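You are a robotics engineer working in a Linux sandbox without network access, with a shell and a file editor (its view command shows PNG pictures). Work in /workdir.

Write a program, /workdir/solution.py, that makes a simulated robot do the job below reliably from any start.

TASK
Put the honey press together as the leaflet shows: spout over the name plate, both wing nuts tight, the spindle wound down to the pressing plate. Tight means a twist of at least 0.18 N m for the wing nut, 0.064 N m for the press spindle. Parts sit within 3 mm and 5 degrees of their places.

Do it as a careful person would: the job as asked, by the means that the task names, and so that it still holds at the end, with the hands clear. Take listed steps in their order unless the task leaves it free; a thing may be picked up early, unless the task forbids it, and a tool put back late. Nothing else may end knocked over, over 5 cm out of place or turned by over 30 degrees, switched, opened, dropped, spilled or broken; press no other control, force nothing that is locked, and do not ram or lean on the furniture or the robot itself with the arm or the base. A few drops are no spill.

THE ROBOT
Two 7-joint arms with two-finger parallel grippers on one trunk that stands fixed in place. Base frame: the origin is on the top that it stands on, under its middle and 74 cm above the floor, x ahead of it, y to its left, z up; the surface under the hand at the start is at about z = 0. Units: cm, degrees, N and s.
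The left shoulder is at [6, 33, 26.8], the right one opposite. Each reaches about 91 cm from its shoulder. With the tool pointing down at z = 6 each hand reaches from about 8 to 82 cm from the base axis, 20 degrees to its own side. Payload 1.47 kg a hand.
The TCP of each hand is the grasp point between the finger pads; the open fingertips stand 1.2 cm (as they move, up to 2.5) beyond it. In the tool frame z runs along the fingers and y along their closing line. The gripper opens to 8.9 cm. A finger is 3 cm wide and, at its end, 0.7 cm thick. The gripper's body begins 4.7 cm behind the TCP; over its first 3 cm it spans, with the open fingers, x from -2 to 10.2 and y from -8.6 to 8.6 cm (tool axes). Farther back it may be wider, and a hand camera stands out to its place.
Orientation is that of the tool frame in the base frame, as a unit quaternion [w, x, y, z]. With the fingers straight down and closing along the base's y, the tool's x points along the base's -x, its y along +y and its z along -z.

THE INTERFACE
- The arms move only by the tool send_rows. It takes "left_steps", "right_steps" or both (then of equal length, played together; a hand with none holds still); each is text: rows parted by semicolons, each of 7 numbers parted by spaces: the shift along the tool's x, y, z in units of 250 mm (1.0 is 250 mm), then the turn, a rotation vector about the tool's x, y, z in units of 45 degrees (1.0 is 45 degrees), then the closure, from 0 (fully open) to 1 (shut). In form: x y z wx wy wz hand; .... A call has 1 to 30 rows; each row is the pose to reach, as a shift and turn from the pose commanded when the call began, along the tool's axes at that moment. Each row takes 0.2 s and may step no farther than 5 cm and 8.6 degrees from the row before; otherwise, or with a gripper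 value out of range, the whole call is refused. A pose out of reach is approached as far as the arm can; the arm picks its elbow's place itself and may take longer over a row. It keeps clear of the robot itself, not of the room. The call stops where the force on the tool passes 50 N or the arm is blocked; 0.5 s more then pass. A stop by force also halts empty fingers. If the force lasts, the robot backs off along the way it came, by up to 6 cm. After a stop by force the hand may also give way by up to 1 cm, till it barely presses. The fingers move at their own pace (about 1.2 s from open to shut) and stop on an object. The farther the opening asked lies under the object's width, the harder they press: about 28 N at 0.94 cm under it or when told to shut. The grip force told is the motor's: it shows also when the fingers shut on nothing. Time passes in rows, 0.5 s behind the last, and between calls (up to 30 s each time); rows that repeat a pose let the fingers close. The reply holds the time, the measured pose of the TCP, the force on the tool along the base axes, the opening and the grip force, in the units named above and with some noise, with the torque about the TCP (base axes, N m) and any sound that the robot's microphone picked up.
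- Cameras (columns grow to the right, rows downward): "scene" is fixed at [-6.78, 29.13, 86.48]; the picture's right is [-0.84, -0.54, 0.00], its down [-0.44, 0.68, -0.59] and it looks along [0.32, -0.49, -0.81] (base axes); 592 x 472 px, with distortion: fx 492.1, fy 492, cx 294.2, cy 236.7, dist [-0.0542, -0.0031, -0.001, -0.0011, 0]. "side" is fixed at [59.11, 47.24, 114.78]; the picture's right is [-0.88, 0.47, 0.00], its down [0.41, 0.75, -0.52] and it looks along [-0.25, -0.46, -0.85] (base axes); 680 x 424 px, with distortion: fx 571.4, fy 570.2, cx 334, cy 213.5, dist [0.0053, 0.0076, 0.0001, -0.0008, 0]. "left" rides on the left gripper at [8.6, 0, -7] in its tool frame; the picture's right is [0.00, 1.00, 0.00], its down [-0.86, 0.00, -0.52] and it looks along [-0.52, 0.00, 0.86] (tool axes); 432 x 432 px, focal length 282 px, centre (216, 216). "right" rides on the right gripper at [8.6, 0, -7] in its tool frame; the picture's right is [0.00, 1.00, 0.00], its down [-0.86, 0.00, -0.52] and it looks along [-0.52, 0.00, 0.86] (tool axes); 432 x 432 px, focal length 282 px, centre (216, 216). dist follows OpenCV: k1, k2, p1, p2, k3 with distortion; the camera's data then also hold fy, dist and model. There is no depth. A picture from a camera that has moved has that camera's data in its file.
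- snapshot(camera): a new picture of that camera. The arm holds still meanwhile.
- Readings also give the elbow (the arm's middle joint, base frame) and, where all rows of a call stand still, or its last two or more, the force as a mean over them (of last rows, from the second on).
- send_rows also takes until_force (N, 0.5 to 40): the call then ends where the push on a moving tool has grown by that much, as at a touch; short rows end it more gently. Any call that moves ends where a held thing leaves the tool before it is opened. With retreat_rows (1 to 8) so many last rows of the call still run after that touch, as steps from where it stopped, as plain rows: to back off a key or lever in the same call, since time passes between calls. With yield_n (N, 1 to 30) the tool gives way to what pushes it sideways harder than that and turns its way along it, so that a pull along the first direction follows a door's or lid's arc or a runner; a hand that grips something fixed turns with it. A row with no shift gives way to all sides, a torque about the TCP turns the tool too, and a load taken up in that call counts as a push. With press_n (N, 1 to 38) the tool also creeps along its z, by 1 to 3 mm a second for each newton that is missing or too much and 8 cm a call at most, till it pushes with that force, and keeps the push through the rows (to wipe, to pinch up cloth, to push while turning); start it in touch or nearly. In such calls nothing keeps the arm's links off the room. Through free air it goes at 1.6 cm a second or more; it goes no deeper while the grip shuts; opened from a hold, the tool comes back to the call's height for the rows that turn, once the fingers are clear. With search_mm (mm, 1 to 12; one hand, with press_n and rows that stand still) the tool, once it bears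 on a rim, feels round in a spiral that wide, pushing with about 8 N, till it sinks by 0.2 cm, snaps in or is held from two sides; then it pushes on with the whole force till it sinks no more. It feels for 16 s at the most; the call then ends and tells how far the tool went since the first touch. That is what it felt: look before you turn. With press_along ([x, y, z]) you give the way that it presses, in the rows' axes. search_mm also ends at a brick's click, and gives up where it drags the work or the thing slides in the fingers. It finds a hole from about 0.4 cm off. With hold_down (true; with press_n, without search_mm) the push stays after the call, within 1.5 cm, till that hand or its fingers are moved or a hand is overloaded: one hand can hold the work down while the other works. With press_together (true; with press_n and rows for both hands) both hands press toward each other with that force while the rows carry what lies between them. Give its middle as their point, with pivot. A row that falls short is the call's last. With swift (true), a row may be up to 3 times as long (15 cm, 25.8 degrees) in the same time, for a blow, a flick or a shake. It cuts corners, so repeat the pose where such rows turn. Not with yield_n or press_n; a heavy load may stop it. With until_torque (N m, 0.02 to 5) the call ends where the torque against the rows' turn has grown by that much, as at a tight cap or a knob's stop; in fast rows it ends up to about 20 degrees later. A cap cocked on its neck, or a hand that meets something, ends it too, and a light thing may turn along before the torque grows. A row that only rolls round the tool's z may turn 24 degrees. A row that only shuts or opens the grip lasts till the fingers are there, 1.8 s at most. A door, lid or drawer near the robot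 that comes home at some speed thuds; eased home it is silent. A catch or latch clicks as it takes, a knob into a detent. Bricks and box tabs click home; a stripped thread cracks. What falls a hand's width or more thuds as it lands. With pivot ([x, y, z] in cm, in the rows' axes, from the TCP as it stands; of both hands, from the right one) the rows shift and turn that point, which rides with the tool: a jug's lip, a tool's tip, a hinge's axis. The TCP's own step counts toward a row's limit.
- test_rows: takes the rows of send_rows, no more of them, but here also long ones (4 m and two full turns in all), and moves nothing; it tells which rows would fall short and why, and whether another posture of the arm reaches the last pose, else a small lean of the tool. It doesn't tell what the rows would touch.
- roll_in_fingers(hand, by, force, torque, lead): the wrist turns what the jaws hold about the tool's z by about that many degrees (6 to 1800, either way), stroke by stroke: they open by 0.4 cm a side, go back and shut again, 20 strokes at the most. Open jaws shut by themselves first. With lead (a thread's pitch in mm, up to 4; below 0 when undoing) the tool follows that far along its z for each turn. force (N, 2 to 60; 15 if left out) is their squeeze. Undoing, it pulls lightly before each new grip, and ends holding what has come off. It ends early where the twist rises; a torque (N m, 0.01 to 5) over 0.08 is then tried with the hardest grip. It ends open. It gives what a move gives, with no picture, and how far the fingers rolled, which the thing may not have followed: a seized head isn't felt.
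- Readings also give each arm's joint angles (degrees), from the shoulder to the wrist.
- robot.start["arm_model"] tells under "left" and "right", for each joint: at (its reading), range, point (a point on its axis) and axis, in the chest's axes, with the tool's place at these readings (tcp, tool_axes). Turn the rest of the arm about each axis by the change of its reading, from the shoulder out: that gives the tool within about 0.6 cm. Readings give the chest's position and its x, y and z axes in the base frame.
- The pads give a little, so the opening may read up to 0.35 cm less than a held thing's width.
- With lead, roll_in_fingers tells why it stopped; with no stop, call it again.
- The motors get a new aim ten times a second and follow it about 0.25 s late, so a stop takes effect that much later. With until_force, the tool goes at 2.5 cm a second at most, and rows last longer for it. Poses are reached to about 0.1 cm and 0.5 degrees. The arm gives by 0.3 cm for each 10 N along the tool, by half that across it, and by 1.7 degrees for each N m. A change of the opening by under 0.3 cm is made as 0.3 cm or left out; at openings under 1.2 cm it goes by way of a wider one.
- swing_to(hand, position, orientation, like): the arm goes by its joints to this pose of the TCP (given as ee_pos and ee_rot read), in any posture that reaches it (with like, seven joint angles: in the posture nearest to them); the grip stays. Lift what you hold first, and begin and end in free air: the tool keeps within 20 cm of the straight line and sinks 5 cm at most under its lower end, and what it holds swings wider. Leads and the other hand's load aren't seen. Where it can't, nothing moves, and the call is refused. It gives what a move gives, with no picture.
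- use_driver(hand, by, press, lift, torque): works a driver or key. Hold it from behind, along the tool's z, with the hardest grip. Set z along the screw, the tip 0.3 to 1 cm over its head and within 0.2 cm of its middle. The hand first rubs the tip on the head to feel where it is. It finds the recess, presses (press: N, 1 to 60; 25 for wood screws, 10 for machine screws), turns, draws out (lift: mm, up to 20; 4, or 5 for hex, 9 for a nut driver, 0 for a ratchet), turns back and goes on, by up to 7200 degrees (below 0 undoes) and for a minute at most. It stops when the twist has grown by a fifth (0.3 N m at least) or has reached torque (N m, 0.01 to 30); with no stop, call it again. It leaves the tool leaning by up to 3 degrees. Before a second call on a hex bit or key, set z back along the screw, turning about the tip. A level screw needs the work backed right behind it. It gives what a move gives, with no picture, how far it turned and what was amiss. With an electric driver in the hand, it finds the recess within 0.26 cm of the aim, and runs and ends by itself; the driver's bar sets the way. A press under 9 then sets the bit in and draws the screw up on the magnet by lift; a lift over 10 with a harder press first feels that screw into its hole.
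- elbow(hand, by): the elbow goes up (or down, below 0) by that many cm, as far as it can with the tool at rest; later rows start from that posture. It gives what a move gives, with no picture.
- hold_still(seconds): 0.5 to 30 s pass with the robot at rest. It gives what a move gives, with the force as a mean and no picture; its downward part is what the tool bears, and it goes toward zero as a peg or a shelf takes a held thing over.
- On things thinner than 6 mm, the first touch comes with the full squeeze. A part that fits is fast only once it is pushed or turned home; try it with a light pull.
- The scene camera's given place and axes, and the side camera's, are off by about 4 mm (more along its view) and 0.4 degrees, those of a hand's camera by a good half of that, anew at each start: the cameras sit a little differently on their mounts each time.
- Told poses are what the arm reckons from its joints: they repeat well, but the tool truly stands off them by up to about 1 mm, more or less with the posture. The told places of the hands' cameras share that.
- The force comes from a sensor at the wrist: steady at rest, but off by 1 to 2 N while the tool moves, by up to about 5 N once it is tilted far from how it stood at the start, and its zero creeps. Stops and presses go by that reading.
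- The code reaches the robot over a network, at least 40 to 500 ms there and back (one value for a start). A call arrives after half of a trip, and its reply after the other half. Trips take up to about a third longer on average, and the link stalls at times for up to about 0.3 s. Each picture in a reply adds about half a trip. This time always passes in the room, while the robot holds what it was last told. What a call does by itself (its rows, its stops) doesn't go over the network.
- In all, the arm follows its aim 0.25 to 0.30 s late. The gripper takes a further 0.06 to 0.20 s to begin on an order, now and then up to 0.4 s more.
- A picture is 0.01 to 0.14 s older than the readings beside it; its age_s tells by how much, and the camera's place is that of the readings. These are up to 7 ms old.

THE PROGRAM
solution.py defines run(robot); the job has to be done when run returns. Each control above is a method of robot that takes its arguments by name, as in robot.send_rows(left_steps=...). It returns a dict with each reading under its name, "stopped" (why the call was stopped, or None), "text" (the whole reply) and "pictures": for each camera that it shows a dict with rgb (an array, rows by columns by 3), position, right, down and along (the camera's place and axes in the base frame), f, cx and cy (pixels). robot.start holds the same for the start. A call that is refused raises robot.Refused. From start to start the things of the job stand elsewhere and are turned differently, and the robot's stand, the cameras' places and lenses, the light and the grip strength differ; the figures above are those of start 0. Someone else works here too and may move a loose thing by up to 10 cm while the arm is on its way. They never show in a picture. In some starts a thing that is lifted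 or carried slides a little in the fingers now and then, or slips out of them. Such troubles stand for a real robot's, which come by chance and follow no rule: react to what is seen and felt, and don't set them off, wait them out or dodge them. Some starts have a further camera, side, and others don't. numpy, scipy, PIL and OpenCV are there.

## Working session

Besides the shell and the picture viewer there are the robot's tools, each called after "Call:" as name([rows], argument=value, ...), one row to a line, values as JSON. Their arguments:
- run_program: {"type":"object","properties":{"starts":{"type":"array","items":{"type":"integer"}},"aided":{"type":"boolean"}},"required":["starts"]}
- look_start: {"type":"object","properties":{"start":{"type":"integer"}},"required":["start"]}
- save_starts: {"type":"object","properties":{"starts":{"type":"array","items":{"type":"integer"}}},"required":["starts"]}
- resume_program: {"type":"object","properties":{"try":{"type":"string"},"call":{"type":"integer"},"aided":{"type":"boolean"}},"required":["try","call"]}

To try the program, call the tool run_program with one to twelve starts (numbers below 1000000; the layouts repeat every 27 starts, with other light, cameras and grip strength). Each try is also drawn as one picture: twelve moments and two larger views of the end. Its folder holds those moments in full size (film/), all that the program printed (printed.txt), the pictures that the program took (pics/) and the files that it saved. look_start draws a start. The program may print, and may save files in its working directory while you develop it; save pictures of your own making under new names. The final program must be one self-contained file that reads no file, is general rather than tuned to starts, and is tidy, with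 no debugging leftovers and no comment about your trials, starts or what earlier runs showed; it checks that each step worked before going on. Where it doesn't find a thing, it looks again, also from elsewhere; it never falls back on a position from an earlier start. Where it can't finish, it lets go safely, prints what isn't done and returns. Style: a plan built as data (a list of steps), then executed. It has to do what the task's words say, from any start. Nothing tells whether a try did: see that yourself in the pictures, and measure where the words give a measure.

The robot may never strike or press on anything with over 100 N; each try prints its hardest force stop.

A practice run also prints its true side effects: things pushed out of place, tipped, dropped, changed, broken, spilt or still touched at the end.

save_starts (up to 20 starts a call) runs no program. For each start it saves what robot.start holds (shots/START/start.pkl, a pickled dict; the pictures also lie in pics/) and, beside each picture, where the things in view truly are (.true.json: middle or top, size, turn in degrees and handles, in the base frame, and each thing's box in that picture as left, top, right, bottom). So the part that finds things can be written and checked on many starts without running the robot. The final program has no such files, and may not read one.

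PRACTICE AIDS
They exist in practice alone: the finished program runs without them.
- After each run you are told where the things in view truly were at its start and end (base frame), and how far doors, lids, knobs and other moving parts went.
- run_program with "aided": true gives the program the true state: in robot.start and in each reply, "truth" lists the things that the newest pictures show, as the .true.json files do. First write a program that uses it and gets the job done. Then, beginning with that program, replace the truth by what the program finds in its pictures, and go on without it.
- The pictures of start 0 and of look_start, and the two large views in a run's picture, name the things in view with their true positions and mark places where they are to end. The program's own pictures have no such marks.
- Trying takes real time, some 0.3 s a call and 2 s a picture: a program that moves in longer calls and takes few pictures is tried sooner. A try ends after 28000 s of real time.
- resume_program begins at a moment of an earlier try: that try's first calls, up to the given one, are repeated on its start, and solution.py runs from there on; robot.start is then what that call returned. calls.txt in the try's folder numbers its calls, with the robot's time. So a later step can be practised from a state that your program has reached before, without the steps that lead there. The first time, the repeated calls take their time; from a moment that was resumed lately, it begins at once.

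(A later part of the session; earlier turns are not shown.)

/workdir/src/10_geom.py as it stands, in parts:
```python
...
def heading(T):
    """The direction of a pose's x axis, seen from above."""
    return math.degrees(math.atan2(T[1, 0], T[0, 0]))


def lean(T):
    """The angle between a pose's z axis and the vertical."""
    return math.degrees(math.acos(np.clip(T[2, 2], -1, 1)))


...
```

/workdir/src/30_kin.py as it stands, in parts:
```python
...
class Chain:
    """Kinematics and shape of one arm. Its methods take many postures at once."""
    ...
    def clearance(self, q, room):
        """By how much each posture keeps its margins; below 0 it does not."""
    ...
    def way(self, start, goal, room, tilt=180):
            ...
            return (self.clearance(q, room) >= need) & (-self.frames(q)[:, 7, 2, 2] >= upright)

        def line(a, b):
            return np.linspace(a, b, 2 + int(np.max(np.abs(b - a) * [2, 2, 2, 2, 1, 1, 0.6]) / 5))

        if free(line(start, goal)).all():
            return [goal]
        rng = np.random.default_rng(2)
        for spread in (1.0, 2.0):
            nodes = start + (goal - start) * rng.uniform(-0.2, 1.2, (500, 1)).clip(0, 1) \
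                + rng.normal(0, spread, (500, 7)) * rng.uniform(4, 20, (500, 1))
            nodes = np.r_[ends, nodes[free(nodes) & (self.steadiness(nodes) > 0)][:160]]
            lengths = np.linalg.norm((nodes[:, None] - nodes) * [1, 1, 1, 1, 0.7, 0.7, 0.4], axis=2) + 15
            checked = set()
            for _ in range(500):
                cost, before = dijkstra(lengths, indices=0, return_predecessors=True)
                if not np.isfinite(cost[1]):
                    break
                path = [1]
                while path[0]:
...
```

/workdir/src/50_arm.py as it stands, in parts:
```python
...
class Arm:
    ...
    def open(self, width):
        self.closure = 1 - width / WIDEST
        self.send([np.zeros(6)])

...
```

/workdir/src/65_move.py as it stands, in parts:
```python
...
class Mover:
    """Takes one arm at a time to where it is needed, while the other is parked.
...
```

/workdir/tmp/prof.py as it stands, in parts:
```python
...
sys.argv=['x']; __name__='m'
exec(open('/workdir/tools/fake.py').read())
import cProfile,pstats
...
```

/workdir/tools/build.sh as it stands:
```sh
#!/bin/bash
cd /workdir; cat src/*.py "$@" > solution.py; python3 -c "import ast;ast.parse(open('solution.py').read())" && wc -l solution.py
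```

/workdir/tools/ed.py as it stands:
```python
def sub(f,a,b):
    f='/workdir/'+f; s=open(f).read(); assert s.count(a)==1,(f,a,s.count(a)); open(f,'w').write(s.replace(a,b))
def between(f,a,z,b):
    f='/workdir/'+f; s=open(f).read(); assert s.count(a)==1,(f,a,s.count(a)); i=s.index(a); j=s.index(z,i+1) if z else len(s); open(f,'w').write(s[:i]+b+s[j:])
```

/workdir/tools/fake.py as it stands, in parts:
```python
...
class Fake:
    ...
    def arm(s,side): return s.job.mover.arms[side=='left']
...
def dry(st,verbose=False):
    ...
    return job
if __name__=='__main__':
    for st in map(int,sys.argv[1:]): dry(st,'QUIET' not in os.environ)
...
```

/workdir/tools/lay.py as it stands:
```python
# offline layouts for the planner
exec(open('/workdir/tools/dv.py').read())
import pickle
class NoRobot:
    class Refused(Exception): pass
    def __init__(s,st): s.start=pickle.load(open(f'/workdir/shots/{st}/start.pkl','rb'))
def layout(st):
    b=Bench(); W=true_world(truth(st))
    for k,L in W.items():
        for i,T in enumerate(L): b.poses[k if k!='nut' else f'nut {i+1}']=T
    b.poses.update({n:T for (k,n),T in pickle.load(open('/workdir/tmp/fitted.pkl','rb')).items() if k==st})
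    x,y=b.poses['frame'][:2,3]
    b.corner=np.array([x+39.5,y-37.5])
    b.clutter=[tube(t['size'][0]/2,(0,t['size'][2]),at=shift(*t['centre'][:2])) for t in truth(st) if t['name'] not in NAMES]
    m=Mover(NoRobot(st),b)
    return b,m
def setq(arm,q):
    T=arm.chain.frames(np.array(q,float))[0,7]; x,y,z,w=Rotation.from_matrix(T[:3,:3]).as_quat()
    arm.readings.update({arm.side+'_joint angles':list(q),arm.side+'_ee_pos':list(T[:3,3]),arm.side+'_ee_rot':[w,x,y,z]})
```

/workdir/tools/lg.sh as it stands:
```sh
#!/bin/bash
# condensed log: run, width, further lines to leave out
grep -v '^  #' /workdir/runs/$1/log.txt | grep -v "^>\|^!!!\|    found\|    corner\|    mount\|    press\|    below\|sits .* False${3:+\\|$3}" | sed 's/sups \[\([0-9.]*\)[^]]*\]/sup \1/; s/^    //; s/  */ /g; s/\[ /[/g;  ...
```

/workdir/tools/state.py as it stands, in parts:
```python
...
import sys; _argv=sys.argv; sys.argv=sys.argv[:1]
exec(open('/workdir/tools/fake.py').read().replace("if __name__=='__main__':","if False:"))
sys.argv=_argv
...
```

```bash
cd /workdir; grep -h "^20 " tmp/d1.txt tmp/d2.txt | cut -c200-; cat > tmp/t.py <<'EOF'
exec(open('/workdir/tools/fake.py').read().replace("if __name__=='__main__':","if False:"))
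_way=Chain.way
def way(s,a,b,room,tilt=180):
    r=_way(s,a,b,room,tilt)
    if r is None: print('no way',a.round(),b.round(),s.clearance(np.array([a,b]),room))
    return r
Chain.way=way
_st=Mover.start
def st(s,arm,routes):
    try: return _st(s,arm,routes)
    except NoRoom:
        print(arm.side,len(routes),[(round(r.cost,1),r.posture.round(),r.straight) for r in routes[:5]]); raise
Mover.start=st
job=dry(20)
print({n:(T[:3,3].round(1),round(lean(T)),round(heading(T))) for n,T in job.poses.items()})
EOF
OMP_NUM_THREADS=1 python3 tmp/t.py | sed 's/np.float64//g'
```

```text
AIL start the spindle in the bar: the right arm has no room
no way [  2. -86.  35. 152.  37. 109. -72.] [ 87. -18.  33. 147. 159. -76. -40.] [2.62 0.4 ]
no way [  2. -86.  35. 152.  37. 109. -72.] [ 87. -18.  33. 147. 159. -76. -40.] [2.62 0.4 ]
right 1 [((8.5), array([ 87., -18.,  33., 147., 159., -76., -40.]), False)]
20 50s calls 388 swings 53 gap 2.5(e basketr154) c7+8 n1R15(w2.2) >90/22cm/up2 | c5+0 pnR14 c7+0 btR15 c1+0 peR0 c2+0 brR0 c3+5 n1L10 >30/1cm/up2 c5+0 n1R15 c10+5 n2L10 >20/15cm/up2 c2+0 n2R0 c14+0 FAIL start the spindle in the bar: the right arm has no room
{'frame': (array([ 33. , -10.5,   0. ]), 0, 0), 'pan': (array([ 33. , -10.5,   1.8]), 0, 180), 'basket': (array([ 33. , -10.5,   2.2]), 0, 180), 'plate': (array([ 33. , -10.5,   7.4]), 0, -150), 'bar': (array([ 33. , -10.5,  13.5]), 0, 90), 'nut 1': (array([ 33. , -18.3,  15.1]), 0, -165), 'nut 2': (array([33. , -2.7, 15.1]), 0, -165), 'spindle': (array([ 17.8, -21.1,   0.5]), 75, -104), 'leaflet': (array([ 61.2, -14.7,   0. ]), 0, 0), 'rest': (array([47.5, -9.9,  0. ]), 0, -91)}
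```

```bash
cd /workdir; cat > tmp/e.py <<'EOF'
exec(open('/workdir/tools/ed.py').read())
K='src/30_kin.py'
sub(K,'''        for spread in (1.0, 2.0):
            nodes = start + (goal - start) * rng.uniform(-0.2, 1.2, (500, 1)).clip(0, 1) \\
                + rng.normal(0, spread, (500, 7)) * rng.uniform(4, 20, (500, 1))
''','''        for spread, unfold in ((1.0, 0), (2.0, 0), (1.0, 60), (2.0, 60)):
            nodes = start + (goal - start) * rng.uniform(-0.2, 1.2, (500, 1)).clip(0, 1) \\
                + rng.normal(0, spread, (500, 7)) * rng.uniform(4, 20, (500, 1))
            nodes[:, 3] -= rng.uniform(0, unfold, 500)
''')
EOF
python3 tmp/e.py;  OMP_NUM_THREADS=1 python3 tmp/t.py | sed 's/np.float64//g' | cut -c1-330
```

```text
20 48s calls 445 swings 68 gap 2.5(e basketr154) c7+8 n1R15(w2.2) >90/22cm/up2 | c5+0 pnR14 c7+0 btR15 c1+0 peR0 c2+0 brR0 c3+5 n1L10 >30/1cm/up2 c5+0 n1R15 c10+5 n2L10 >20/15cm/up2 c2+0 n2R0 c14+0 seR39
{'frame': (array([ 33. , -10.5,   0. ]), 0, 0), 'pan': (array([ 33. , -10.5,   1.8]), 0, 180), 'basket': (array([ 33. , -10.5,   2.2]), 0, 180), 'plate': (array([ 33. , -10.5,   7.4]), 0, -150), 'bar': (array([ 33. , -10.5,  13.5]), 0, 90), 'nut 1': (array([ 33. , -18.3,  15.1]), 0, -165), 'nut 2': (array([33. , -2.7, 15.1]), 0,
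```

```bash
cd /workdir; tools/build.sh dev/aid.py dev/trace.py; rm -rf bak/src5; cp -r src bak/src5; df -h /workdir | tail -1; du -sh runs
```

```text
2200 solution.py
/dev/vda        252G  5.9G   76G   8% /
4.4G	runs
```

Call:
run_program(starts=[20,21,22,23,24,25,26,54,56,60,66,70], aided=true)

```text
start 20: the program ran to its end; ended at 1892 s after 1103 calls; force stops 0; side effects: none; picture: runs/024_start20/film.png
truly, at the start (base frame, cm): drip pan middle [17.4, 11.4, 1.5], turned -22.0 degrees; comb basket middle [25.0, -34.3, 4.0], turned 75.0 degrees; pressing plate middle [37.9, -36.3, 2.4], turned 92.0 degrees; cross bar middle [37.2, 19.2, 1.2], turned 107.0 degrees; wing nut middle [45.7, -3.8, 1.7], turned -41.0 degrees; wing nut middle [30.4, -24.6, 0.9], turned -37.0 degrees; press spindle middle [13.5, -20.0, 1.7], turned -104.0 degrees; honey press leaflet middle [61.2, -14.7, 13.3], turned -90.0 degrees; spindle rest middle [47.5, -9.9, 2.0], turned -91.0 degrees; honey press frame middle [33.0, -10.5, 8.0], turned -90.0 degrees
truly, at the end (base frame, cm): drip pan middle [31.6, -10.4, 3.3], turned -92.0 degrees; comb basket middle [33.2, -10.4, 6.2], turned -167.0 degrees; pressing plate middle [33.2, -10.4, 9.8], turned 178.0 degrees; cross bar middle [33.1, -10.5, 14.7], turned 90.0 degrees; wing nut middle [33.0, -2.7, 16.1], turned 123.0 degrees; wing nut middle [33.0, -18.3, 16.1], turned -28.0 degrees; press spindle middle [33.1, -10.5, 16.9], turned 3.0 degrees; honey press frame middle [33.0, -10.5, 8.0], turned -90.0 degrees; spindle rest middle [47.5, -9.9, 2.0], turned -91.0 degrees; honey press leaflet middle [61.2, -14.7, 13.3], turned -90.0 degrees; feed lid middle [41.5, 39.0, 5.0], turned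 90.0 degrees
lay the pressing plate in the basket: the right arm was stopped in row 7 (right hand): the held thing left the tool
The honey press is assembled.
calls 1103 cpu 80

start 21: the program ran to its end; ended at 2072 s after 1158 calls; force stops 0; side effects: none; picture: runs/024_start21/film.png
truly, at the start (base frame, cm): drip pan middle [32.7, 18.2, 1.5], turned 15.0 degrees; comb basket middle [14.9, -17.9, 4.0], turned -8.0 degrees; pressing plate middle [40.4, -29.1, 2.4], turned -116.0 degrees; cross bar middle [45.4, 9.6, 1.2], turned -93.0 degrees; wing nut middle [47.3, -3.9, 0.9], turned 77.0 degrees; wing nut middle [31.2, -41.3, 0.9], turned 132.0 degrees; press spindle middle [43.9, -14.6, 5.4], turned 93.0 degrees; honey press leaflet middle [61.8, -8.8, 13.3], turned -90.0 degrees; spindle rest middle [43.9, -14.6, 2.0], turned -87.0 degrees; honey press frame middle [33.0, -10.5, 8.0], turned -90.0 degrees; feed lid middle [41.5, 39.0, 5.0], turned 90.0 degrees; cone strainer middle [27.0, 39.5, 4.0], turned -90.0 degrees
truly, at the end (base frame, cm): drip pan middle [31.4, -10.5, 3.3], turned -91.0 degrees; comb basket middle [33.0, -10.4, 6.2], turned 52.0 degrees; pressing plate middle [33.0, -10.5, 9.8], turned -87.0 degrees; cross bar middle [33.1, -10.5, 14.7], turned -90.0 degrees; wing nut middle [33.0, -18.3, 16.1], turned 53.0 degrees; wing nut middle [33.0, -2.7, 16.1], turned 155.0 degrees; press spindle middle [33.1, -10.5, 16.9], turned 90.0 degrees; honey press frame middle [33.0, -10.5, 8.0], turned -90.0 degrees; spindle rest middle [43.9, -14.6, 2.0], turned -87.0 degrees; honey press leaflet middle [61.8, -8.8, 13.3], turned -90.0 degrees; feed lid middle [41.5, 39.0, 5.0], turned 90.0 degrees
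set the drip pan in the frame, spout over the name plate: the pan is no longer where it was
start the spindle in the bar: the fingers did not close on the spindle
The honey press is assembled.
calls 1157 cpu 100

start 22: the program ran to its end; ended at 3134 s after 1802 calls; force stops 0; side effects: none; picture: runs/024_start22/film.png
truly, at the start (base frame, cm): drip pan middle [29.5, 4.8, 1.5], turned -71.0 degrees; comb basket middle [27.1, -50.7, 4.0], turned 89.0 degrees; pressing plate middle [39.9, -52.3, 2.4], turned -11.0 degrees; cross bar middle [45.1, 0.3, 1.2], turned -93.0 degrees; wing nut middle [42.6, -42.7, 0.9], turned -87.0 degrees; wing nut middle [36.8, -40.0, 0.9], turned -165.0 degrees; press spindle middle [44.3, -27.5, 5.4], turned 84.0 degrees; honey press frame middle [33.0, -25.5, 8.0], turned -90.0 degrees; spindle rest middle [44.3, -27.5, 2.0], turned -96.0 degrees; honey press leaflet middle [60.6, -30.4, 13.3], turned -90.0 degrees; feed lid middle [41.5, 24.0, 5.0], turned 90.0 degrees; cone strainer middle [27.0, 24.5, 4.0], turned -90.0 degrees
truly, at the end (base frame, cm): drip pan middle [31.4, -25.6, 3.3], turned -90.0 degrees; comb basket middle [32.9, -25.6, 6.2], turned 30.0 degrees; pressing plate middle [32.9, -25.5, 9.8], turned 48.0 degrees; cross bar middle [33.0, -25.4, 14.7], turned -90.0 degrees; wing nut middle [33.0, -33.3, 16.1], turned -88.0 degrees; wing nut middle [33.0, -17.7, 16.1], turned 155.0 degrees; press spindle middle [33.0, -25.4, 16.9], turned 30.0 degrees; honey press frame middle [33.0, -25.5, 8.0], turned -90.0 degrees; spindle rest middle [44.3, -27.5, 2.0], turned -96.0 degrees; honey press leaflet middle [60.6, -30.4, 13.3], turned -90.0 degrees; juicer base middle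 [33.0, 49.5, 7.6], turned -90.0 degrees; juicer auger middle [45.5, 37.0, 4.1], turned -90.0 degrees
find the press and its parts: the name plate is not in sight
find the press and its parts: the name plate is not in sight
see that the second wing nut stays within reach: the nut is no longer where it was
set the drip pan in the frame, spout over the name plate: the right arm has no room
set the drip pan in the frame, spout over the name plate: the right arm has no room
set the drip pan in the frame, spout over the name plate: the right arm has no room
set the drip pan in the frame, spout over the name plate: the right arm has no room
set the drip pan in the frame, spout over the name plate: the right arm has no room
set the drip pan in the frame, spout over the name plate: the right arm has no room
set the drip pan in the frame, spout over the name plate: the right arm has no room
The honey press is assembled.
calls 1802 cpu 343

start 23: the program ran to its end; ended at 2075 s after 1298 calls; force stops 0; side effects: none; picture: runs/024_start23/film.png
truly, at the start (base frame, cm): drip pan middle [19.6, 12.2, 1.5], turned -134.0 degrees; comb basket middle [19.4, -35.6, 4.0], turned -165.0 degrees; pressing plate middle [36.7, -40.4, 2.4], turned -165.0 degrees; cross bar middle [36.5, 6.3, 1.2], turned -109.0 degrees; wing nut middle [21.8, -1.5, 0.9], turned 153.0 degrees; wing nut middle [41.8, -31.5, 0.9], turned 167.0 degrees; press spindle middle [41.0, -15.6, 5.4], turned 86.0 degrees; honey press leaflet middle [56.9, -15.5, 13.3], turned -90.0 degrees; spindle rest middle [41.0, -15.6, 2.0], turned -94.0 degrees; honey press frame middle [28.0, -15.5, 8.0], turned -90.0 degrees; feed lid middle [36.5, 34.0, 5.0], turned 90.0 degrees
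truly, at the end (base frame, cm): drip pan middle [26.6, -15.6, 3.3], turned -88.0 degrees; comb basket middle [28.1, -15.6, 6.2], turned -136.0 degrees; pressing plate middle [28.0, -15.6, 9.8], turned -135.0 degrees; cross bar middle [28.0, -15.4, 14.7], turned -90.0 degrees; wing nut middle [28.0, -7.7, 16.1], turned 156.0 degrees; wing nut middle [28.0, -23.3, 16.1], turned 124.0 degrees; press spindle middle [28.0, -15.4, 16.9], turned 90.0 degrees; honey press frame middle [28.0, -15.5, 8.0], turned -90.0 degrees; spindle rest middle [41.8, -15.7, 2.0], turned -90.0 degrees; honey press leaflet middle [56.9, -15.5, 13.3], turned -90.0 degrees; feed lid middle [36.5, 34.0, 5.0], turned 90.0 degrees
stand the basket in the pan: the basket is no longer where it was
put the cross bar on the posts: the right arm was stopped in row 8 (right hand): the held thing left the tool
put the cross bar on the posts: the right arm was stopped in row 6 (right hand): the held thing left the tool
look the press over: the pan has left its place
The honey press is assembled.
calls 1298 cpu 101

start 24: the program ran to its end; ended at 1682 s after 1025 calls; force stops 0; side effects: none; picture: runs/024_start24/film.png
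truly, at the start (base frame, cm): drip pan middle [21.0, 10.5, 1.5], turned -35.0 degrees; comb basket middle [15.7, -22.2, 4.0], turned 81.0 degrees; pressing plate middle [40.1, -30.5, 2.4], turned -174.0 degrees; cross bar middle [44.5, 17.4, 1.2], turned -105.0 degrees; wing nut middle [33.8, 5.6, 0.9], turned 159.0 degrees; wing nut middle [48.6, -34.8, 0.9], turned -157.0 degrees; press spindle middle [45.6, -19.4, 1.9], turned -178.0 degrees; spindle rest middle [46.2, -13.5, 2.0], turned -90.0 degrees; honey press frame middle [33.0, -10.5, 8.0], turned -90.0 degrees; honey press leaflet middle [61.9, -10.5, 13.3], turned -90.0 degrees; feed lid middle [41.5, 39.0, 5.0], turned 90.0 degrees; cone strainer middle [27.0, 39.5, 4.0], turned -90.0 degrees
truly, at the end (base frame, cm): drip pan middle [31.6, -10.5, 3.3], turned -89.0 degrees; comb basket middle [33.1, -10.4, 6.2], turned 141.0 degrees; pressing plate middle [33.2, -10.4, 9.8], turned -114.0 degrees; cross bar middle [33.0, -10.5, 14.7], turned -90.0 degrees; wing nut middle [33.0, -2.7, 16.1], turned 32.0 degrees; wing nut middle [33.0, -18.3, 16.1], turned -85.0 degrees; press spindle middle [33.0, -10.5, 16.9], turned 30.0 degrees; honey press frame middle [33.0, -10.5, 8.0], turned -90.0 degrees; spindle rest middle [46.2, -13.5, 2.0], turned -90.0 degrees; honey press leaflet middle [61.9, -10.5, 13.3], turned -90.0 degrees; feed lid middle [41.5, 39.0, 5.0], turned 90.0 degrees
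The honey press is assembled.
calls 1025 cpu 74

start 25: the program ran to its end; ended at 1792 s after 1212 calls; force stops 0; side effects: none; picture: runs/024_start25/film.png
truly, at the start (base frame, cm): drip pan middle [12.9, -15.0, 1.5], turned -58.0 degrees; comb basket middle [23.5, -60.1, 4.0], turned 23.0 degrees; pressing plate middle [39.4, -58.0, 2.4], turned -137.0 degrees; cross bar middle [39.1, -4.9, 1.2], turned -111.0 degrees; wing nut middle [48.6, -8.5, 0.9], turned 77.0 degrees; wing nut middle [38.0, -47.4, 0.9], turned -22.0 degrees; press spindle middle [44.9, -29.5, 2.1], turned 146.0 degrees; feed lid middle [41.5, 19.0, 5.0], turned 90.0 degrees; honey press leaflet middle [61.9, -30.5, 13.3], turned -90.0 degrees; cone strainer middle [27.0, 19.5, 4.0], turned -90.0 degrees; spindle rest middle [47.1, -37.0, 2.0], turned -79.0 degrees; honey press frame middle [33.0, -30.5, 8.0], turned -90.0 degrees
truly, at the end (base frame, cm): drip pan middle [31.6, -30.6, 3.3], turned -90.0 degrees; comb basket middle [33.3, -30.6, 6.2], turned 113.0 degrees; pressing plate middle [33.3, -30.6, 9.8], turned -80.0 degrees; cross bar middle [33.1, -30.5, 14.7], turned -90.0 degrees; wing nut middle [33.0, -22.7, 16.1], turned 64.0 degrees; wing nut middle [33.0, -38.3, 16.1], turned -114.0 degrees; press spindle middle [33.1, -30.5, 16.9], turned 3.0 degrees; honey press frame middle [33.0, -30.5, 8.0], turned -90.0 degrees; spindle rest middle [47.1, -37.0, 2.0], turned -79.0 degrees; honey press leaflet middle [61.9, -30.5, 13.3], turned -90.0 degrees; juicer base middle [33.0, 44.5, 7.6], turned -90.0 degrees
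The honey press is assembled.
calls 1212 cpu 54

start 26: the program ran to its end; ended at 1732 s after 1038 calls; force stops 0; side effects: none; picture: runs/024_start26/film.png
truly, at the start (base frame, cm): drip pan middle [14.1, -14.6, 1.5], turned -104.0 degrees; comb basket middle [27.4, -50.7, 4.0], turned 28.0 degrees; pressing plate middle [42.5, -59.0, 2.4], turned 164.0 degrees; cross bar middle [47.2, -0.9, 1.2], turned -151.0 degrees; wing nut middle [21.6, -39.0, 0.9], turned 72.0 degrees; wing nut middle [42.2, -50.3, 0.9], turned 175.0 degrees; press spindle middle [46.0, -23.9, 5.4], turned 75.0 degrees; spindle rest middle [46.0, -23.9, 2.0], turned -105.0 degrees; feed lid middle [41.5, 19.0, 5.0], turned 90.0 degrees; honey press frame middle [33.0, -30.5, 8.0], turned -90.0 degrees; cone strainer middle [27.0, 19.5, 4.0], turned -90.0 degrees; honey press leaflet middle [61.9, -30.5, 13.3], turned -90.0 degrees
truly, at the end (base frame, cm): drip pan middle [31.6, -30.5, 3.3], turned -89.0 degrees; comb basket middle [33.1, -30.5, 6.2], turned 28.0 degrees; pressing plate middle [33.2, -30.5, 9.8], turned -106.0 degrees; cross bar middle [33.1, -30.5, 14.7], turned -90.0 degrees; wing nut middle [33.0, -38.3, 16.1], turned 3.0 degrees; wing nut middle [33.0, -22.7, 16.1], turned -118.0 degrees; press spindle middle [33.1, -30.5, 16.9], turned 60.0 degrees; honey press frame middle [33.0, -30.5, 8.0], turned -90.0 degrees; spindle rest middle [46.0, -23.9, 2.0], turned -105.0 degrees; honey press leaflet middle [61.9, -30.5, 13.3], turned -90.0 degrees
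find the press and its parts: the name plate is not in sight
The honey press is assembled.
calls 1038 cpu 115

start 54: the program ran to its end; ended at 1898 s after 1043 calls; force stops 0; side effects: none; picture: runs/024_start54/film.png
truly, at the start (base frame, cm): drip pan middle [20.1, 10.4, 1.5], turned 114.0 degrees; comb basket middle [26.6, -36.8, 4.0], turned 175.0 degrees; pressing plate middle [38.5, -33.1, 2.4], turned -133.0 degrees; cross bar middle [44.2, 7.6, 1.2], turned 81.0 degrees; wing nut middle [36.3, 8.3, 0.9], turned -5.0 degrees; wing nut middle [38.0, -23.3, 0.9], turned -21.0 degrees; press spindle middle [18.7, -15.6, 1.7], turned 1.0 degrees; honey press leaflet middle [61.2, -9.3, 13.3], turned -89.0 degrees; spindle rest middle [46.2, -13.5, 2.0], turned -90.0 degrees; honey press frame middle [33.0, -10.5, 8.0], turned -90.0 degrees; feed lid middle [41.5, 39.0, 5.0], turned 90.0 degrees; cone strainer middle [27.0, 39.5, 4.0], turned -90.0 degrees
truly, at the end (base frame, cm): drip pan middle [31.5, -10.5, 3.3], turned -89.0 degrees; comb basket middle [33.0, -10.5, 6.2], turned -155.0 degrees; pressing plate middle [33.0, -10.5, 9.8], turned -73.0 degrees; cross bar middle [33.0, -10.4, 14.7], turned 90.0 degrees; wing nut middle [33.0, -2.7, 16.1], turned 153.0 degrees; wing nut middle [33.0, -18.3, 16.1], turned -25.0 degrees; press spindle middle [33.0, -10.4, 16.9], turned -63.0 degrees; honey press frame middle [33.0, -10.5, 8.0], turned -90.0 degrees; spindle rest middle [46.2, -13.5, 2.0], turned -90.0 degrees; honey press leaflet middle [61.2, -9.3, 13.3], turned -89.0 degrees; feed lid middle [41.5, 39.0, 5.0], turned 90.0 degrees
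The honey press is assembled.
calls 1043 cpu 109

start 56: the program ran to its end; ended at 1684 s after 1000 calls; force stops 0; side effects: none; picture: runs/024_start56/film.png
truly, at the start (base frame, cm): drip pan middle [19.6, 10.3, 1.5], turned 168.0 degrees; comb basket middle [14.4, -20.7, 4.0], turned 2.0 degrees; pressing plate middle [28.7, -32.6, 2.4], turned 28.0 degrees; cross bar middle [37.0, 13.9, 1.2], turned 85.0 degrees; wing nut middle [46.3, -31.4, 0.9], turned -131.0 degrees; wing nut middle [38.5, -29.0, 0.9], turned 145.0 degrees; press spindle middle [46.1, -5.5, 2.0], turned -145.0 degrees; honey press leaflet middle [61.9, -10.5, 13.3], turned -90.0 degrees; spindle rest middle [46.2, -13.5, 2.0], turned -90.0 degrees; honey press frame middle [33.0, -10.5, 8.0], turned -90.0 degrees
truly, at the end (base frame, cm): drip pan middle [31.5, -10.6, 3.3], turned -90.0 degrees; comb basket middle [33.0, -10.6, 6.2], turned 59.0 degrees; pressing plate middle [33.1, -10.6, 9.8], turned 118.0 degrees; cross bar middle [33.0, -10.5, 14.7], turned 90.0 degrees; wing nut middle [33.0, -2.7, 16.1], turned -60.0 degrees; wing nut middle [33.0, -18.3, 16.1], turned 152.0 degrees; press spindle middle [33.0, -10.5, 16.9], turned 59.0 degrees; honey press frame middle [33.0, -10.5, 8.0], turned -90.0 degrees; spindle rest middle [46.2, -13.5, 2.0], turned -90.0 degrees; honey press leaflet middle [61.9, -10.5, 13.3], turned -90.0 degrees; feed lid middle [41.5, 39.0, 5.0], turned 90.0 degrees
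The honey press is assembled.
calls 1000 cpu 201

start 60: the program ran to its end; ended at 2292 s after 1366 calls; force stops 0; side effects: none; picture: runs/024_start60/film.png
truly, at the start (base frame, cm): drip pan middle [18.6, 15.1, 1.5], turned -142.0 degrees; comb basket middle [26.8, -39.9, 4.0], turned 32.0 degrees; pressing plate middle [44.8, -27.1, 2.4], turned -78.0 degrees; cross bar middle [46.2, 12.5, 1.2], turned 94.0 degrees; wing nut middle [23.1, -9.9, 0.9], turned 87.0 degrees; wing nut middle [57.7, -35.9, 0.9], turned 125.0 degrees; press spindle middle [33.0, -28.2, 1.7], turned -47.0 degrees; honey press leaflet middle [61.1, -2.9, 13.3], turned -89.0 degrees; honey press frame middle [33.0, -10.5, 8.0], turned -90.0 degrees; spindle rest middle [46.2, -13.5, 2.0], turned -90.0 degrees
truly, at the end (base frame, cm): drip pan middle [31.4, -10.5, 3.3], turned -92.0 degrees; comb basket middle [32.9, -10.6, 6.2], turned 61.0 degrees; pressing plate middle [33.0, -10.5, 9.8], turned -80.0 degrees; cross bar middle [33.0, -10.5, 14.7], turned 89.0 degrees; wing nut middle [32.9, -2.8, 16.1], turned -56.0 degrees; wing nut middle [32.8, -18.4, 16.1], turned 92.0 degrees; press spindle middle [33.0, -10.5, 19.4], turned 41.0 degrees; cone strainer middle [27.0, 39.5, 4.0], turned -90.0 degrees; pulp cup middle [21.5, 51.5, 4.0], turned -90.0 degrees; feed lid middle [41.5, 39.0, 5.0], turned 90.0 degrees; juicer auger middle [45.5, 52.0, 4.1], turned -90.0 degrees; juicer base middle [33.0, 64.5, 7.6], turned -90.0 degrees
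start the spindle in the bar: the right arm was stopped in row 4 (right hand): the held thing left the tool
start the spindle in the bar: the spindle is no longer where it was
start the spindle in the bar: the spindle is no longer where it was
start the spindle in the bar: the spindle is no longer where it was
start the spindle in the bar: the spindle is no longer where it was
start the spindle in the bar: the spindle is no longer where it was
start the spindle in the bar: the spindle is no longer where it was
start the spindle in the bar: the spindle is no longer where it was
start the spindle in the bar: the spindle is no longer where it was
start the spindle in the bar: the spindle is no longer where it was
Not done: start the spindle in the bar; wind the spindle down to the plate; look the press over
calls 1366 cpu 121

start 66: the program ran to its end; ended at 2298 s after 1300 calls; force stops 0; side effects: none; picture: runs/024_start66/film.png
truly, at the start (base frame, cm): drip pan middle [15.0, 18.3, 1.5], turned -110.0 degrees; comb basket middle [23.5, -40.9, 4.0], turned -68.0 degrees; pressing plate middle [38.0, -34.9, 2.4], turned -99.0 degrees; cross bar middle [14.3, -8.6, 1.2], turned -85.0 degrees; wing nut middle [47.0, -43.1, 0.9], turned -17.0 degrees; wing nut middle [11.3, -23.4, 0.9], turned 24.0 degrees; press spindle middle [37.7, 3.1, 1.7], turned 117.0 degrees; honey press leaflet middle [56.0, -16.9, 13.3], turned -90.0 degrees; spindle rest middle [41.2, -18.5, 2.0], turned -90.0 degrees; honey press frame middle [28.0, -15.5, 8.0], turned -90.0 degrees
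truly, at the end (base frame, cm): drip pan middle [26.6, -15.4, 3.3], turned -91.0 degrees; comb basket middle [28.0, -15.4, 6.2], turned -11.0 degrees; pressing plate middle [28.1, -15.4, 9.8], turned -15.0 degrees; cross bar middle [28.1, -15.4, 14.7], turned -90.0 degrees; wing nut middle [28.0, -23.3, 16.1], turned 66.0 degrees; wing nut middle [28.0, -7.7, 16.1], turned 30.0 degrees; press spindle middle [28.1, -15.4, 16.9], turned 0.0 degrees; honey press frame middle [28.0, -15.5, 8.0], turned -90.0 degrees; spindle rest middle [41.2, -18.5, 2.0], turned -90.0 degrees; honey press leaflet middle [56.0, -16.9, 13.3], turned -90.0 degrees; feed lid middle [36.5, 34.0, 5.0], turned 90.0 degrees
see that the second wing nut stays within reach: the right arm was stopped in row 1 (right hand): the held thing left the tool
set the drip pan in the frame, spout over the name plate: the pan does not sit in the fingers as it should
lay the pressing plate in the basket: the right arm was stopped in row 11 (right hand): the held thing left the tool
start the second wing nut: the right arm was stopped in row 2 (right hand): the held thing left the tool
The honey press is assembled.
calls 1300 cpu 133

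start 70: the program ran to its end; ended at 1664 s after 1058 calls; force stops 0; side effects: none; picture: runs/024_start70/film.png
truly, at the start (base frame, cm): drip pan middle [18.3, 12.1, 1.5], turned -78.0 degrees; comb basket middle [26.2, -28.7, 4.0], turned -38.0 degrees; pressing plate middle [40.2, -30.7, 2.4], turned -153.0 degrees; cross bar middle [42.9, 11.0, 1.2], turned -95.0 degrees; wing nut middle [46.3, -4.5, 0.9], turned -97.0 degrees; wing nut middle [49.0, 6.7, 0.9], turned -82.0 degrees; press spindle middle [44.1, -16.4, 2.0], turned -167.0 degrees; honey press frame middle [33.0, -10.5, 8.0], turned -90.0 degrees; spindle rest middle [46.2, -13.5, 2.0], turned -90.0 degrees; honey press leaflet middle [61.9, -10.5, 13.3], turned -90.0 degrees; feed lid middle [41.5, 39.0, 5.0], turned 90.0 degrees; cone strainer middle [27.0, 39.5, 4.0], turned -90.0 degrees
truly, at the end (base frame, cm): drip pan middle [31.6, -10.5, 3.3], turned -90.0 degrees; comb basket middle [33.0, -10.4, 6.2], turned -128.0 degrees; pressing plate middle [33.1, -10.5, 9.8], turned -93.0 degrees; cross bar middle [33.1, -10.4, 14.7], turned -90.0 degrees; wing nut middle [33.0, -18.3, 16.1], turned 154.0 degrees; wing nut middle [33.0, -2.7, 16.1], turned -176.0 degrees; press spindle middle [33.1, -10.4, 16.9], turned 26.0 degrees; honey press frame middle [33.0, -10.5, 8.0], turned -90.0 degrees; spindle rest middle [46.2, -13.5, 2.0], turned -90.0 degrees; honey press leaflet middle [61.9, -10.5, 13.3], turned -90.0 degrees; feed lid middle [41.5, 39.0, 5.0], turned 90.0 degrees
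The honey press is assembled.
calls 1058 cpu 73
```

```bash
cd /workdir; grep -n "spindle" runs/024_start60/log.txt | head -40 | cut -c1-200; grep -n "left the tool" -B14 -A12 runs/024_start60/log.txt | cut -c1-210
```

```text
56:    found spindle [ 37.03 -26.02   0.44] h-58.4 l74.5 r14 sup 0.42 n536
142:>>> inspect ['spindle']
152:    inspected spindle [ 37.07 -26.01   0.38] h-58.7 l74.4 r12 sup 0.40 n213 err[ 0.82 -0.85 -0.13] dh-11.7
154:    errand spindle 10 seat right tilt 0 w4.7 q [-33. -57.  30. 152.  25.  82. -48.]
933:>>> sits ['spindle']
934:>>>>> inspect ['spindle']
946:    inspected spindle [ 36.98 -26.06   0.14] h-56.3 l72.2 r16 sup 0.44 n210 err[ 0.73 -0.89 -0.37] dh-9.3
947:    sits spindle False
949:    errand spindle 10 seat right tilt 0 w4.7 q [-33. -57.  30. 153.  25.  82. -48.]
950:>> run_errand ['spindle']
951:>>> take ['spindle']
957:    refit spindle [ 36.97 -26.08   0.21] h-57.0 l72.6 r17 sup 0.49 n82 d[ 0.03  0.05  0.04  0.13 -0.67 -0.01] err[ 0.72 -0.91 -0.3 ] dh-10.0
960:    refit spindle [ 37.01 -26.1    0.14] h-56.8 l72.5 r16 sup 0.36 n169 d[ 0.02 -0.07 -0.05  0.    0.32 -0.32] err[ 0.76 -0.93 -0.37] dh-9.8
969:    in hand spindle [ 37.   -26.13  20.46] h-56.8 l70.9 r16 sups [0.36 0.36 0.34 0.36 0.31 0.3  0.35 0.33 0.29 0.32 0.29] n191 d [ 0.06  0.28  0.1   1.51 -0.17  0.42] err[ 0.6  -0.9  -0.55] dh-8.8
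974:    in hand spindle [ 33.21 -10.28  20.42] h-59.7 l0.6 sups [0.34 0.33 0.34 0.34 0.35 0.28 0.35 0.34 0.26 0.35 0.27] n191 d [ 0.13  0.21  0.12  1.18 -0.84 -0.21] err[-0.36 -0.15 -0.19] dh-27.7
982:    in hand spindle [ 33.01 -10.4   16.37] h-60.5 l0.9 sups [0.42 0.42 0.42 0.42 0.38 0.3  0.42 0.41 0.26 0.4  0.29] n199 d [ 0.08  0.34  0.11  2.12 -0.38  0.05] err[-0.46 -0.37 -0.14] dh-28.5
995:    in hand spindle [ 33.16 -10.5   16.41] h-60.2 l0.3 sups [0.37 0.36 0.37 0.36 0.39 0.31 0.36 0.36 0.31 0.37 0.31] n191 d [ 0.08  0.35  0.12  2.17 -0.44  0.22] err[-0.45 -0.34 -0.21] dh-28.2
1011:>>> sits ['spindle']
1012:>>>>> inspect ['spindle']
1022:    inspected spindle [ 32.85 -10.22  15.17] h-107.0 l2.6 sup 0.48 n109 err[-0.25  0.18 -0.03] dh-30.0
1024:    sits spindle False
1025:    errand spindle 24 seat right tilt 3 w4.6 q [   0.  -26.   28.  115.   14.   91. -107.]
1026:>> run_errand ['spindle']
1027:>>> take ['spindle']
1032:    refit spindle [ 32.86 -10.21  15.17] h-107.0 l2.6 sup 0.52 n52 d[-0.02  0.   -0.01  0.01  0.02 -0.03] err[-0.24  0.19 -0.03] dh-30.0
1035:    refit spindle [ 32.93 -10.18  15.18] h-107.1 l2.6 sup 0.39 n86 d[-0.05  0.06  0.01  0.16  0.29 -0.1 ] err[-0.17  0.22 -0.02] dh-30.1
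1088:    found spindle [24.57 38.9   0.78] h43.8 l1.2 sup 0.27 n79
1090:>>> sits ['spindle']
1091:>>>>> inspect ['spindle']
1104:!!!!! inspect: the spindle is no longer where it was
1105:!!!! inspect: the spindle is no longer where it was
1106:!!! sits: the spindle is no longer where it was
1107:!! sits: the spindle is no longer where it was
1149:    found spindle [21.64 40.13  0.36] h95.5 l72.0 r-3 sup 0.23 n71
1151:>>> sits ['spindle']
1152:>>>>> inspect ['spindle']
1166:!!!!! inspect: the spindle is no longer where it was
1167:!!!! inspect: the spindle is no longer where it was
1168:!!! sits: the spindle is no longer where it was
1169:!! sits: the spindle is no longer where it was
1028-  #883 t1534 send_rows r  p[32.81, -10.05, 34.84] F[0.2, -0.1, -0.1] T[0.0, 0.04, -0.02] w6.44 g0    
1029-  #884 t1535 send_rows r  p[33.19, -10.45, 37.2] F[0.2, 0.0, 0.1] T[0.0, 0.04, -0.02] w6.44 g0    
1030-  #885 t1536 send_rows r  p[33.22, -10.46, 37.17] F[0.2, 0.0, -0.2] T[-0.01, 0.04, -0.02] w6.44 g0    
1031-  #886 t1537 hold_still r {'seconds': 0.5} p[33.21, -10.46, 37.17] F[0.2, 0.2, -0.3] T[-0.04, 0.03, -0.02] w6.44 g0    
1032-    refit spindle [ 32.86 -10.21  15.17] h-107.0 l2.6 sup 0.52 n52 d[-0.02  0.   -0.01  0.01  0.02 -0.03] err[-0.24  0.19 -0.03] dh-30.0
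1033-  #888 t1542 send_rows r {'until_force': 6} p[33.19, -10.38, 27.57] F[0.2, 0.0, -0.2] T[-0.01, 0.04, -0.01] w6.44 g0    
1034-  #889 t1544 hold_still r {'seconds': 0.5} p[33.2, -10.4, 27.59] F[0.3, 0.0, -0.1] T[-0.01, 0.04, -0.02] w6.44 g0    
1035-    refit spindle [ 32.93 -10.18  15.18] h-107.1 l2.6 sup 0.39 n86 d[-0.05  0.06  0.01  0.16  0.29 -0.1 ] err[-0.17  0.22 -0.02] dh-30.1
1036-  #891 t1545 send_rows r {'until_force': 6} p[33.3, -10.45, 27.59] F[0.3, 0.0, -0.1] T[-0.01, 0.06, -0.01] w6.44 g0    
1037-  #892 t1546 send_rows r  p[33.29, -10.44, 27.59] F[0.2, -0.1, -0.1] T[0.0, 0.05, -0.02] w6.44 g0    
1038-  #893 t1548 send_rows r {'until_force': 6} p[33.28, -10.37, 24.91] F[0.2, -0.1, -0.1] T[0.0, 0.03, -0.02] w6.44 g0    
1039-  #894 t1550 send_rows r  p[33.22, -10.43, 24.89] F[-1.7, -2.5, 1.0] T[0.01, 0.06, -0.01] w5.05 g27    
1040-  #895 t1551 hold_still r {'seconds': 0.5} p[33.22, -10.43, 24.89] F[-1.7, -2.7, 0.9] T[0.03, 0.05, -0.01] w5.05 g27    
1041->>> put_on []
1042:  #896 t1552 send_rows r  p[33.21, -10.41, 31.48] F[0.2, -0.2, -0.1] T[0.02, 0.04, -0.02] w2.73 g1  STOP stopped in row 4 (right hand): the held thing left the tool; the commanded   q[0.4, -28.5, 29.5, 125
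1043:!!! put_on: the right arm was stopped in row 4 (right hand): the held thing left the tool
1044:!! run_errand: the right arm was stopped in row 4 (right hand): the held thing left the tool
1045->> recover []
1046->>> clear_hands []
1047-  #897 t1555 hold_still r {'seconds': 1.5} p[33.21, -10.41, 31.47] F[0.2, 0.0, -0.3] T[-0.01, 0.05, -0.02] w0.00 g23    
1048-  #898 t1556 send_rows r  p[33.21, -10.42, 31.47] F[0.3, -0.1, -0.1] T[0.01, 0.05, -0.02] w2.61 g0    
1049-  #899 t1559 hold_still r {'seconds': 1.5} p[33.21, -10.42, 31.47] F[0.3, -0.1, -0.2] T[0.01, 0.05, -0.02] w2.61 g0    
1050->>>> survey []
1051-  #900 t1560 send_rows r  p[33.2, -10.42, 31.46] F[0.3, -0.1, -0.2] T[0.02, 0.06, -0.02] w8.87 g0    
1052-  #901 t1564 swing_to r  p[35.16, -20.69, 38.55] F[0.4, -0.2, -0.1] T[0.01, 0.06, -0.02] w8.84 g0 dq 1.8   q[-41.2, -36.0, 43.6, 110.2, 18.3, 104.4, 13.7]
1053-  #902 t1568 swing_to r  p[34.13, -26.99, 42.11] F[0.0, 0.3, -0.4] T[-0.05, 0.03, 0.0] w8.87 g0 dq 0.6   q[-78.7, -41.5, 56.1, 95.3, 18.9, 126.6, 138.8]
1054-  #903 t1568 send_rows r  p[34.12, -26.98, 42.12] F[0.1, 0.1, -0.2] T[-0.02, 0.04, -0.02] w8.87 g0    
1055-  #904 t1569 send_rows r  p[33.98, -27.02, 42.09] F[0.1, 0.0, -0.3] T[-0.01, 0.03, -0.01] w8.84 g0    
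1056-  #905 t1571 hold_still r {'seconds': 0.5} p[33.99, -27.02, 42.09] F[0.2, 0.1, -0.3] T[-0.03, 0.05, -0.01] w8.87 g0    
```

```bash
cd /workdir; tools/lg.sh 024_start22 170 "refit\|in hand" | head -48; ls runs/024_start22/*name_plate* runs/024_start26/*name_plate* runs/021_start10/*name_plate*
```

```text
!! name_plate: the name plate is not in sight
!! name_plate: the name plate is not in sight
inspected nut 1 [43.64 -42.68 0.94] h-87.3 l90.1 r-0 sup 0.58 n162 err[-0.06 -0.04 0.04] dh-0.3
errand nut 1 14 spot right tilt 10 w4.0 q [-83. -49. 53. 141. 47. 72. 123.] lift 2 to [24.91 -45.71 0.44] h-87.3 l30.0
inspected nut 2 [37. -41.03 0.93] h-165.4 l90.0 r1 sup 0.61 n153 err[-0.09 0.03 0.03] dh-0.4
errand nut 2 14 spot none
errand nut 2 14 spot none
errand nut 2 14 spot none
errand nut 2 618 spot right tilt 30 w3.9 q [-8. -22. -21. 137. 19. 78. 58.] lift 2 to [37.37 -45.21 0.89] h-45.4 l90.0 r1
errand nut 2 3 spot right tilt 11 w4.0 q [33. -54. -42. 147. -43. 74. 149.] lift 20 to [15.97 -45.94 0.44] h-75.4 l30.0
errand nut 2 3 spot right tilt 10 w4.0 q [21. -26. -41. 132. -12. 78. 123.] lift 2 to [30.97 -45.94 0.44] h-75.4 l30.0
errand nut 2 618 spot right tilt 30 w3.9 q [-8. -11. -17. 126. 14. 89. 34.] lift 2 to [25.36 -46.54 0.89] h-135.4 l90.0 r1
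errand nut 2 3 spot right tilt 11 w4.0 q [91. 77. -137. 151. 32. 94. 154.] lift 2 to [24.97 -45.81 0.44] h-105.4 l30.0
errand nut 2 3 spot none
errand nut 2 618 spot right tilt 30 w1.2 q [-18. -6. 12. 120. -9. 94. -19.] lift 2 to [33.93 -52.78 0.89] h-165.4 l90.0 r1
errand nut 2 3 spot right tilt 11 w4.0 q [-2. -23. -23. 134. -16. 77. -122.] lift 12 to [45.3 -39.95 0.44] h134.6 l30.0
errand nut 2 3 spot none
errand nut 2 618 spot right tilt 30 w3.9 q [-8. -11. -17. 126. 14. 89. 34.] lift 2 to [15.93 -46.78 0.89] h-165.4 l90.0 r1
errand nut 2 3 spot none
errand nut 2 3 spot none
errand nut 2 618 spot right tilt 30 w3.9 q [-8. -22. -21. 137. 19. 78. 58.] lift 2 to [19.61 -37.12 0.89] h-105.4 l90.0 r1
errand nut 2 3 spot none
errand nut 2 3 spot none
errand nut 2 14 spot none
errand nut 2 14 spot none
errand nut 2 618 spot right tilt 0 w1.2 q [-21. -30. 7. 142. 4. 67. -31.] lift 2 to [46.61 -46.12 0.89] h-105.4 l90.0 r1
errand nut 2 3 spot right tilt 11 w4.0 q [-103. -57. 68. 124. 42. 81. 144.] lift 2 to [33.9 -45.93 0.44] h-105.4 l30.0
errand nut 2 3 spot right tilt 10 w4.0 q [-100. -31. 65. 124. 38. 78. 145.] lift 2 to [27.9 -45.93 0.44] h-105.4 l30.0
!! run_errand: the nut is no longer where it was
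inspected nut 2 [29.54 -41.39 0.87] h-163.7 l89.8 r18 sup 0.60 n138 err[-0.06 -0.03 -0.03] dh0.3
errand nut 2 3 spot none
errand nut 2 3 spot none
errand nut 2 3 spot none
errand nut 2 380 spot right tilt 15 w3.4 q [7. -54. -31. 151. -10. 78. 93.] lift 2 to [23.88 -46.89 0.89] h-133.7 l89.8 r18
errand nut 2 3 spot none
errand nut 2 380 spot right tilt 30 w3.4 q [-17. -42. -23. 150. 13. 81. 67.] lift 2 to [35.85 -45.55 0.89] h-43.7 l89.8 r18
errand nut 2 3 spot right tilt 11 w4.0 q [28. -55. -39. 149. -40. 74. 144.] lift 6 to [35.35 -46.08 0.44] h-43.7 l30.0
errand nut 2 3 spot none
errand nut 2 3 spot none
errand nut 2 380 spot right tilt 15 w2.8 q [-29. -40. 1. 148. 11. 83. -137.] lift 6 to [34.55 -43.92 0.89] h136.3 l89.8 r18
errand nut 2 3 spot right tilt 11 w4.0 q [57. 85. -126. 128. 55. 123. -127.] lift 2 to [37.93 -52.18 0.44] h106.3 l30.0
inspected nut 2 [34.39 -43.61 0.86] h121.0 l90.2 r18 sup 0.60 n158 err[-0.07 -0.04 -0.04] dh-0.0
errand nut 2 3 spot none
errand nut 2 3 spot none
errand nut 2 3 spot right tilt 11 w4.0 q [-34. -24. 10. 136. 10. 77. -60.] lift 2 to [34.47 -46.01 0.89] h91.0 l90.2 r18
errand nut 2 3 spot right tilt 11 w4.0 q [-36. -24. 5. 137. 11. 73. -36.] lift 12 to [35.9 -51.58 0.44] h-29.0 l30.0
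errand nut 2 3 spot none
errand nut 2 3 spot right tilt 11 w4.0 q [-39. -24. 15. 137. 12. 76. -61.] lift 2 to [34.47 -43.01 0.89] h91.0 l90.2 r18
runs/021_start10/s0062_name_plate.pkl
runs/021_start10/s0069_name_plate.pkl
runs/021_start10/s0143_name_plate.pkl
runs/024_start22/s0060_name_plate.pkl
runs/024_start22/s0066_name_plate.pkl
runs/024_start22/s0141_name_plate.pkl
runs/024_start22/s0147_name_plate.pkl
runs/024_start22/s0222_name_plate.pkl
runs/024_start26/s0060_name_plate.pkl
runs/024_start26/s0067_name_plate.pkl
runs/024_start26/s0142_name_plate.pkl
```

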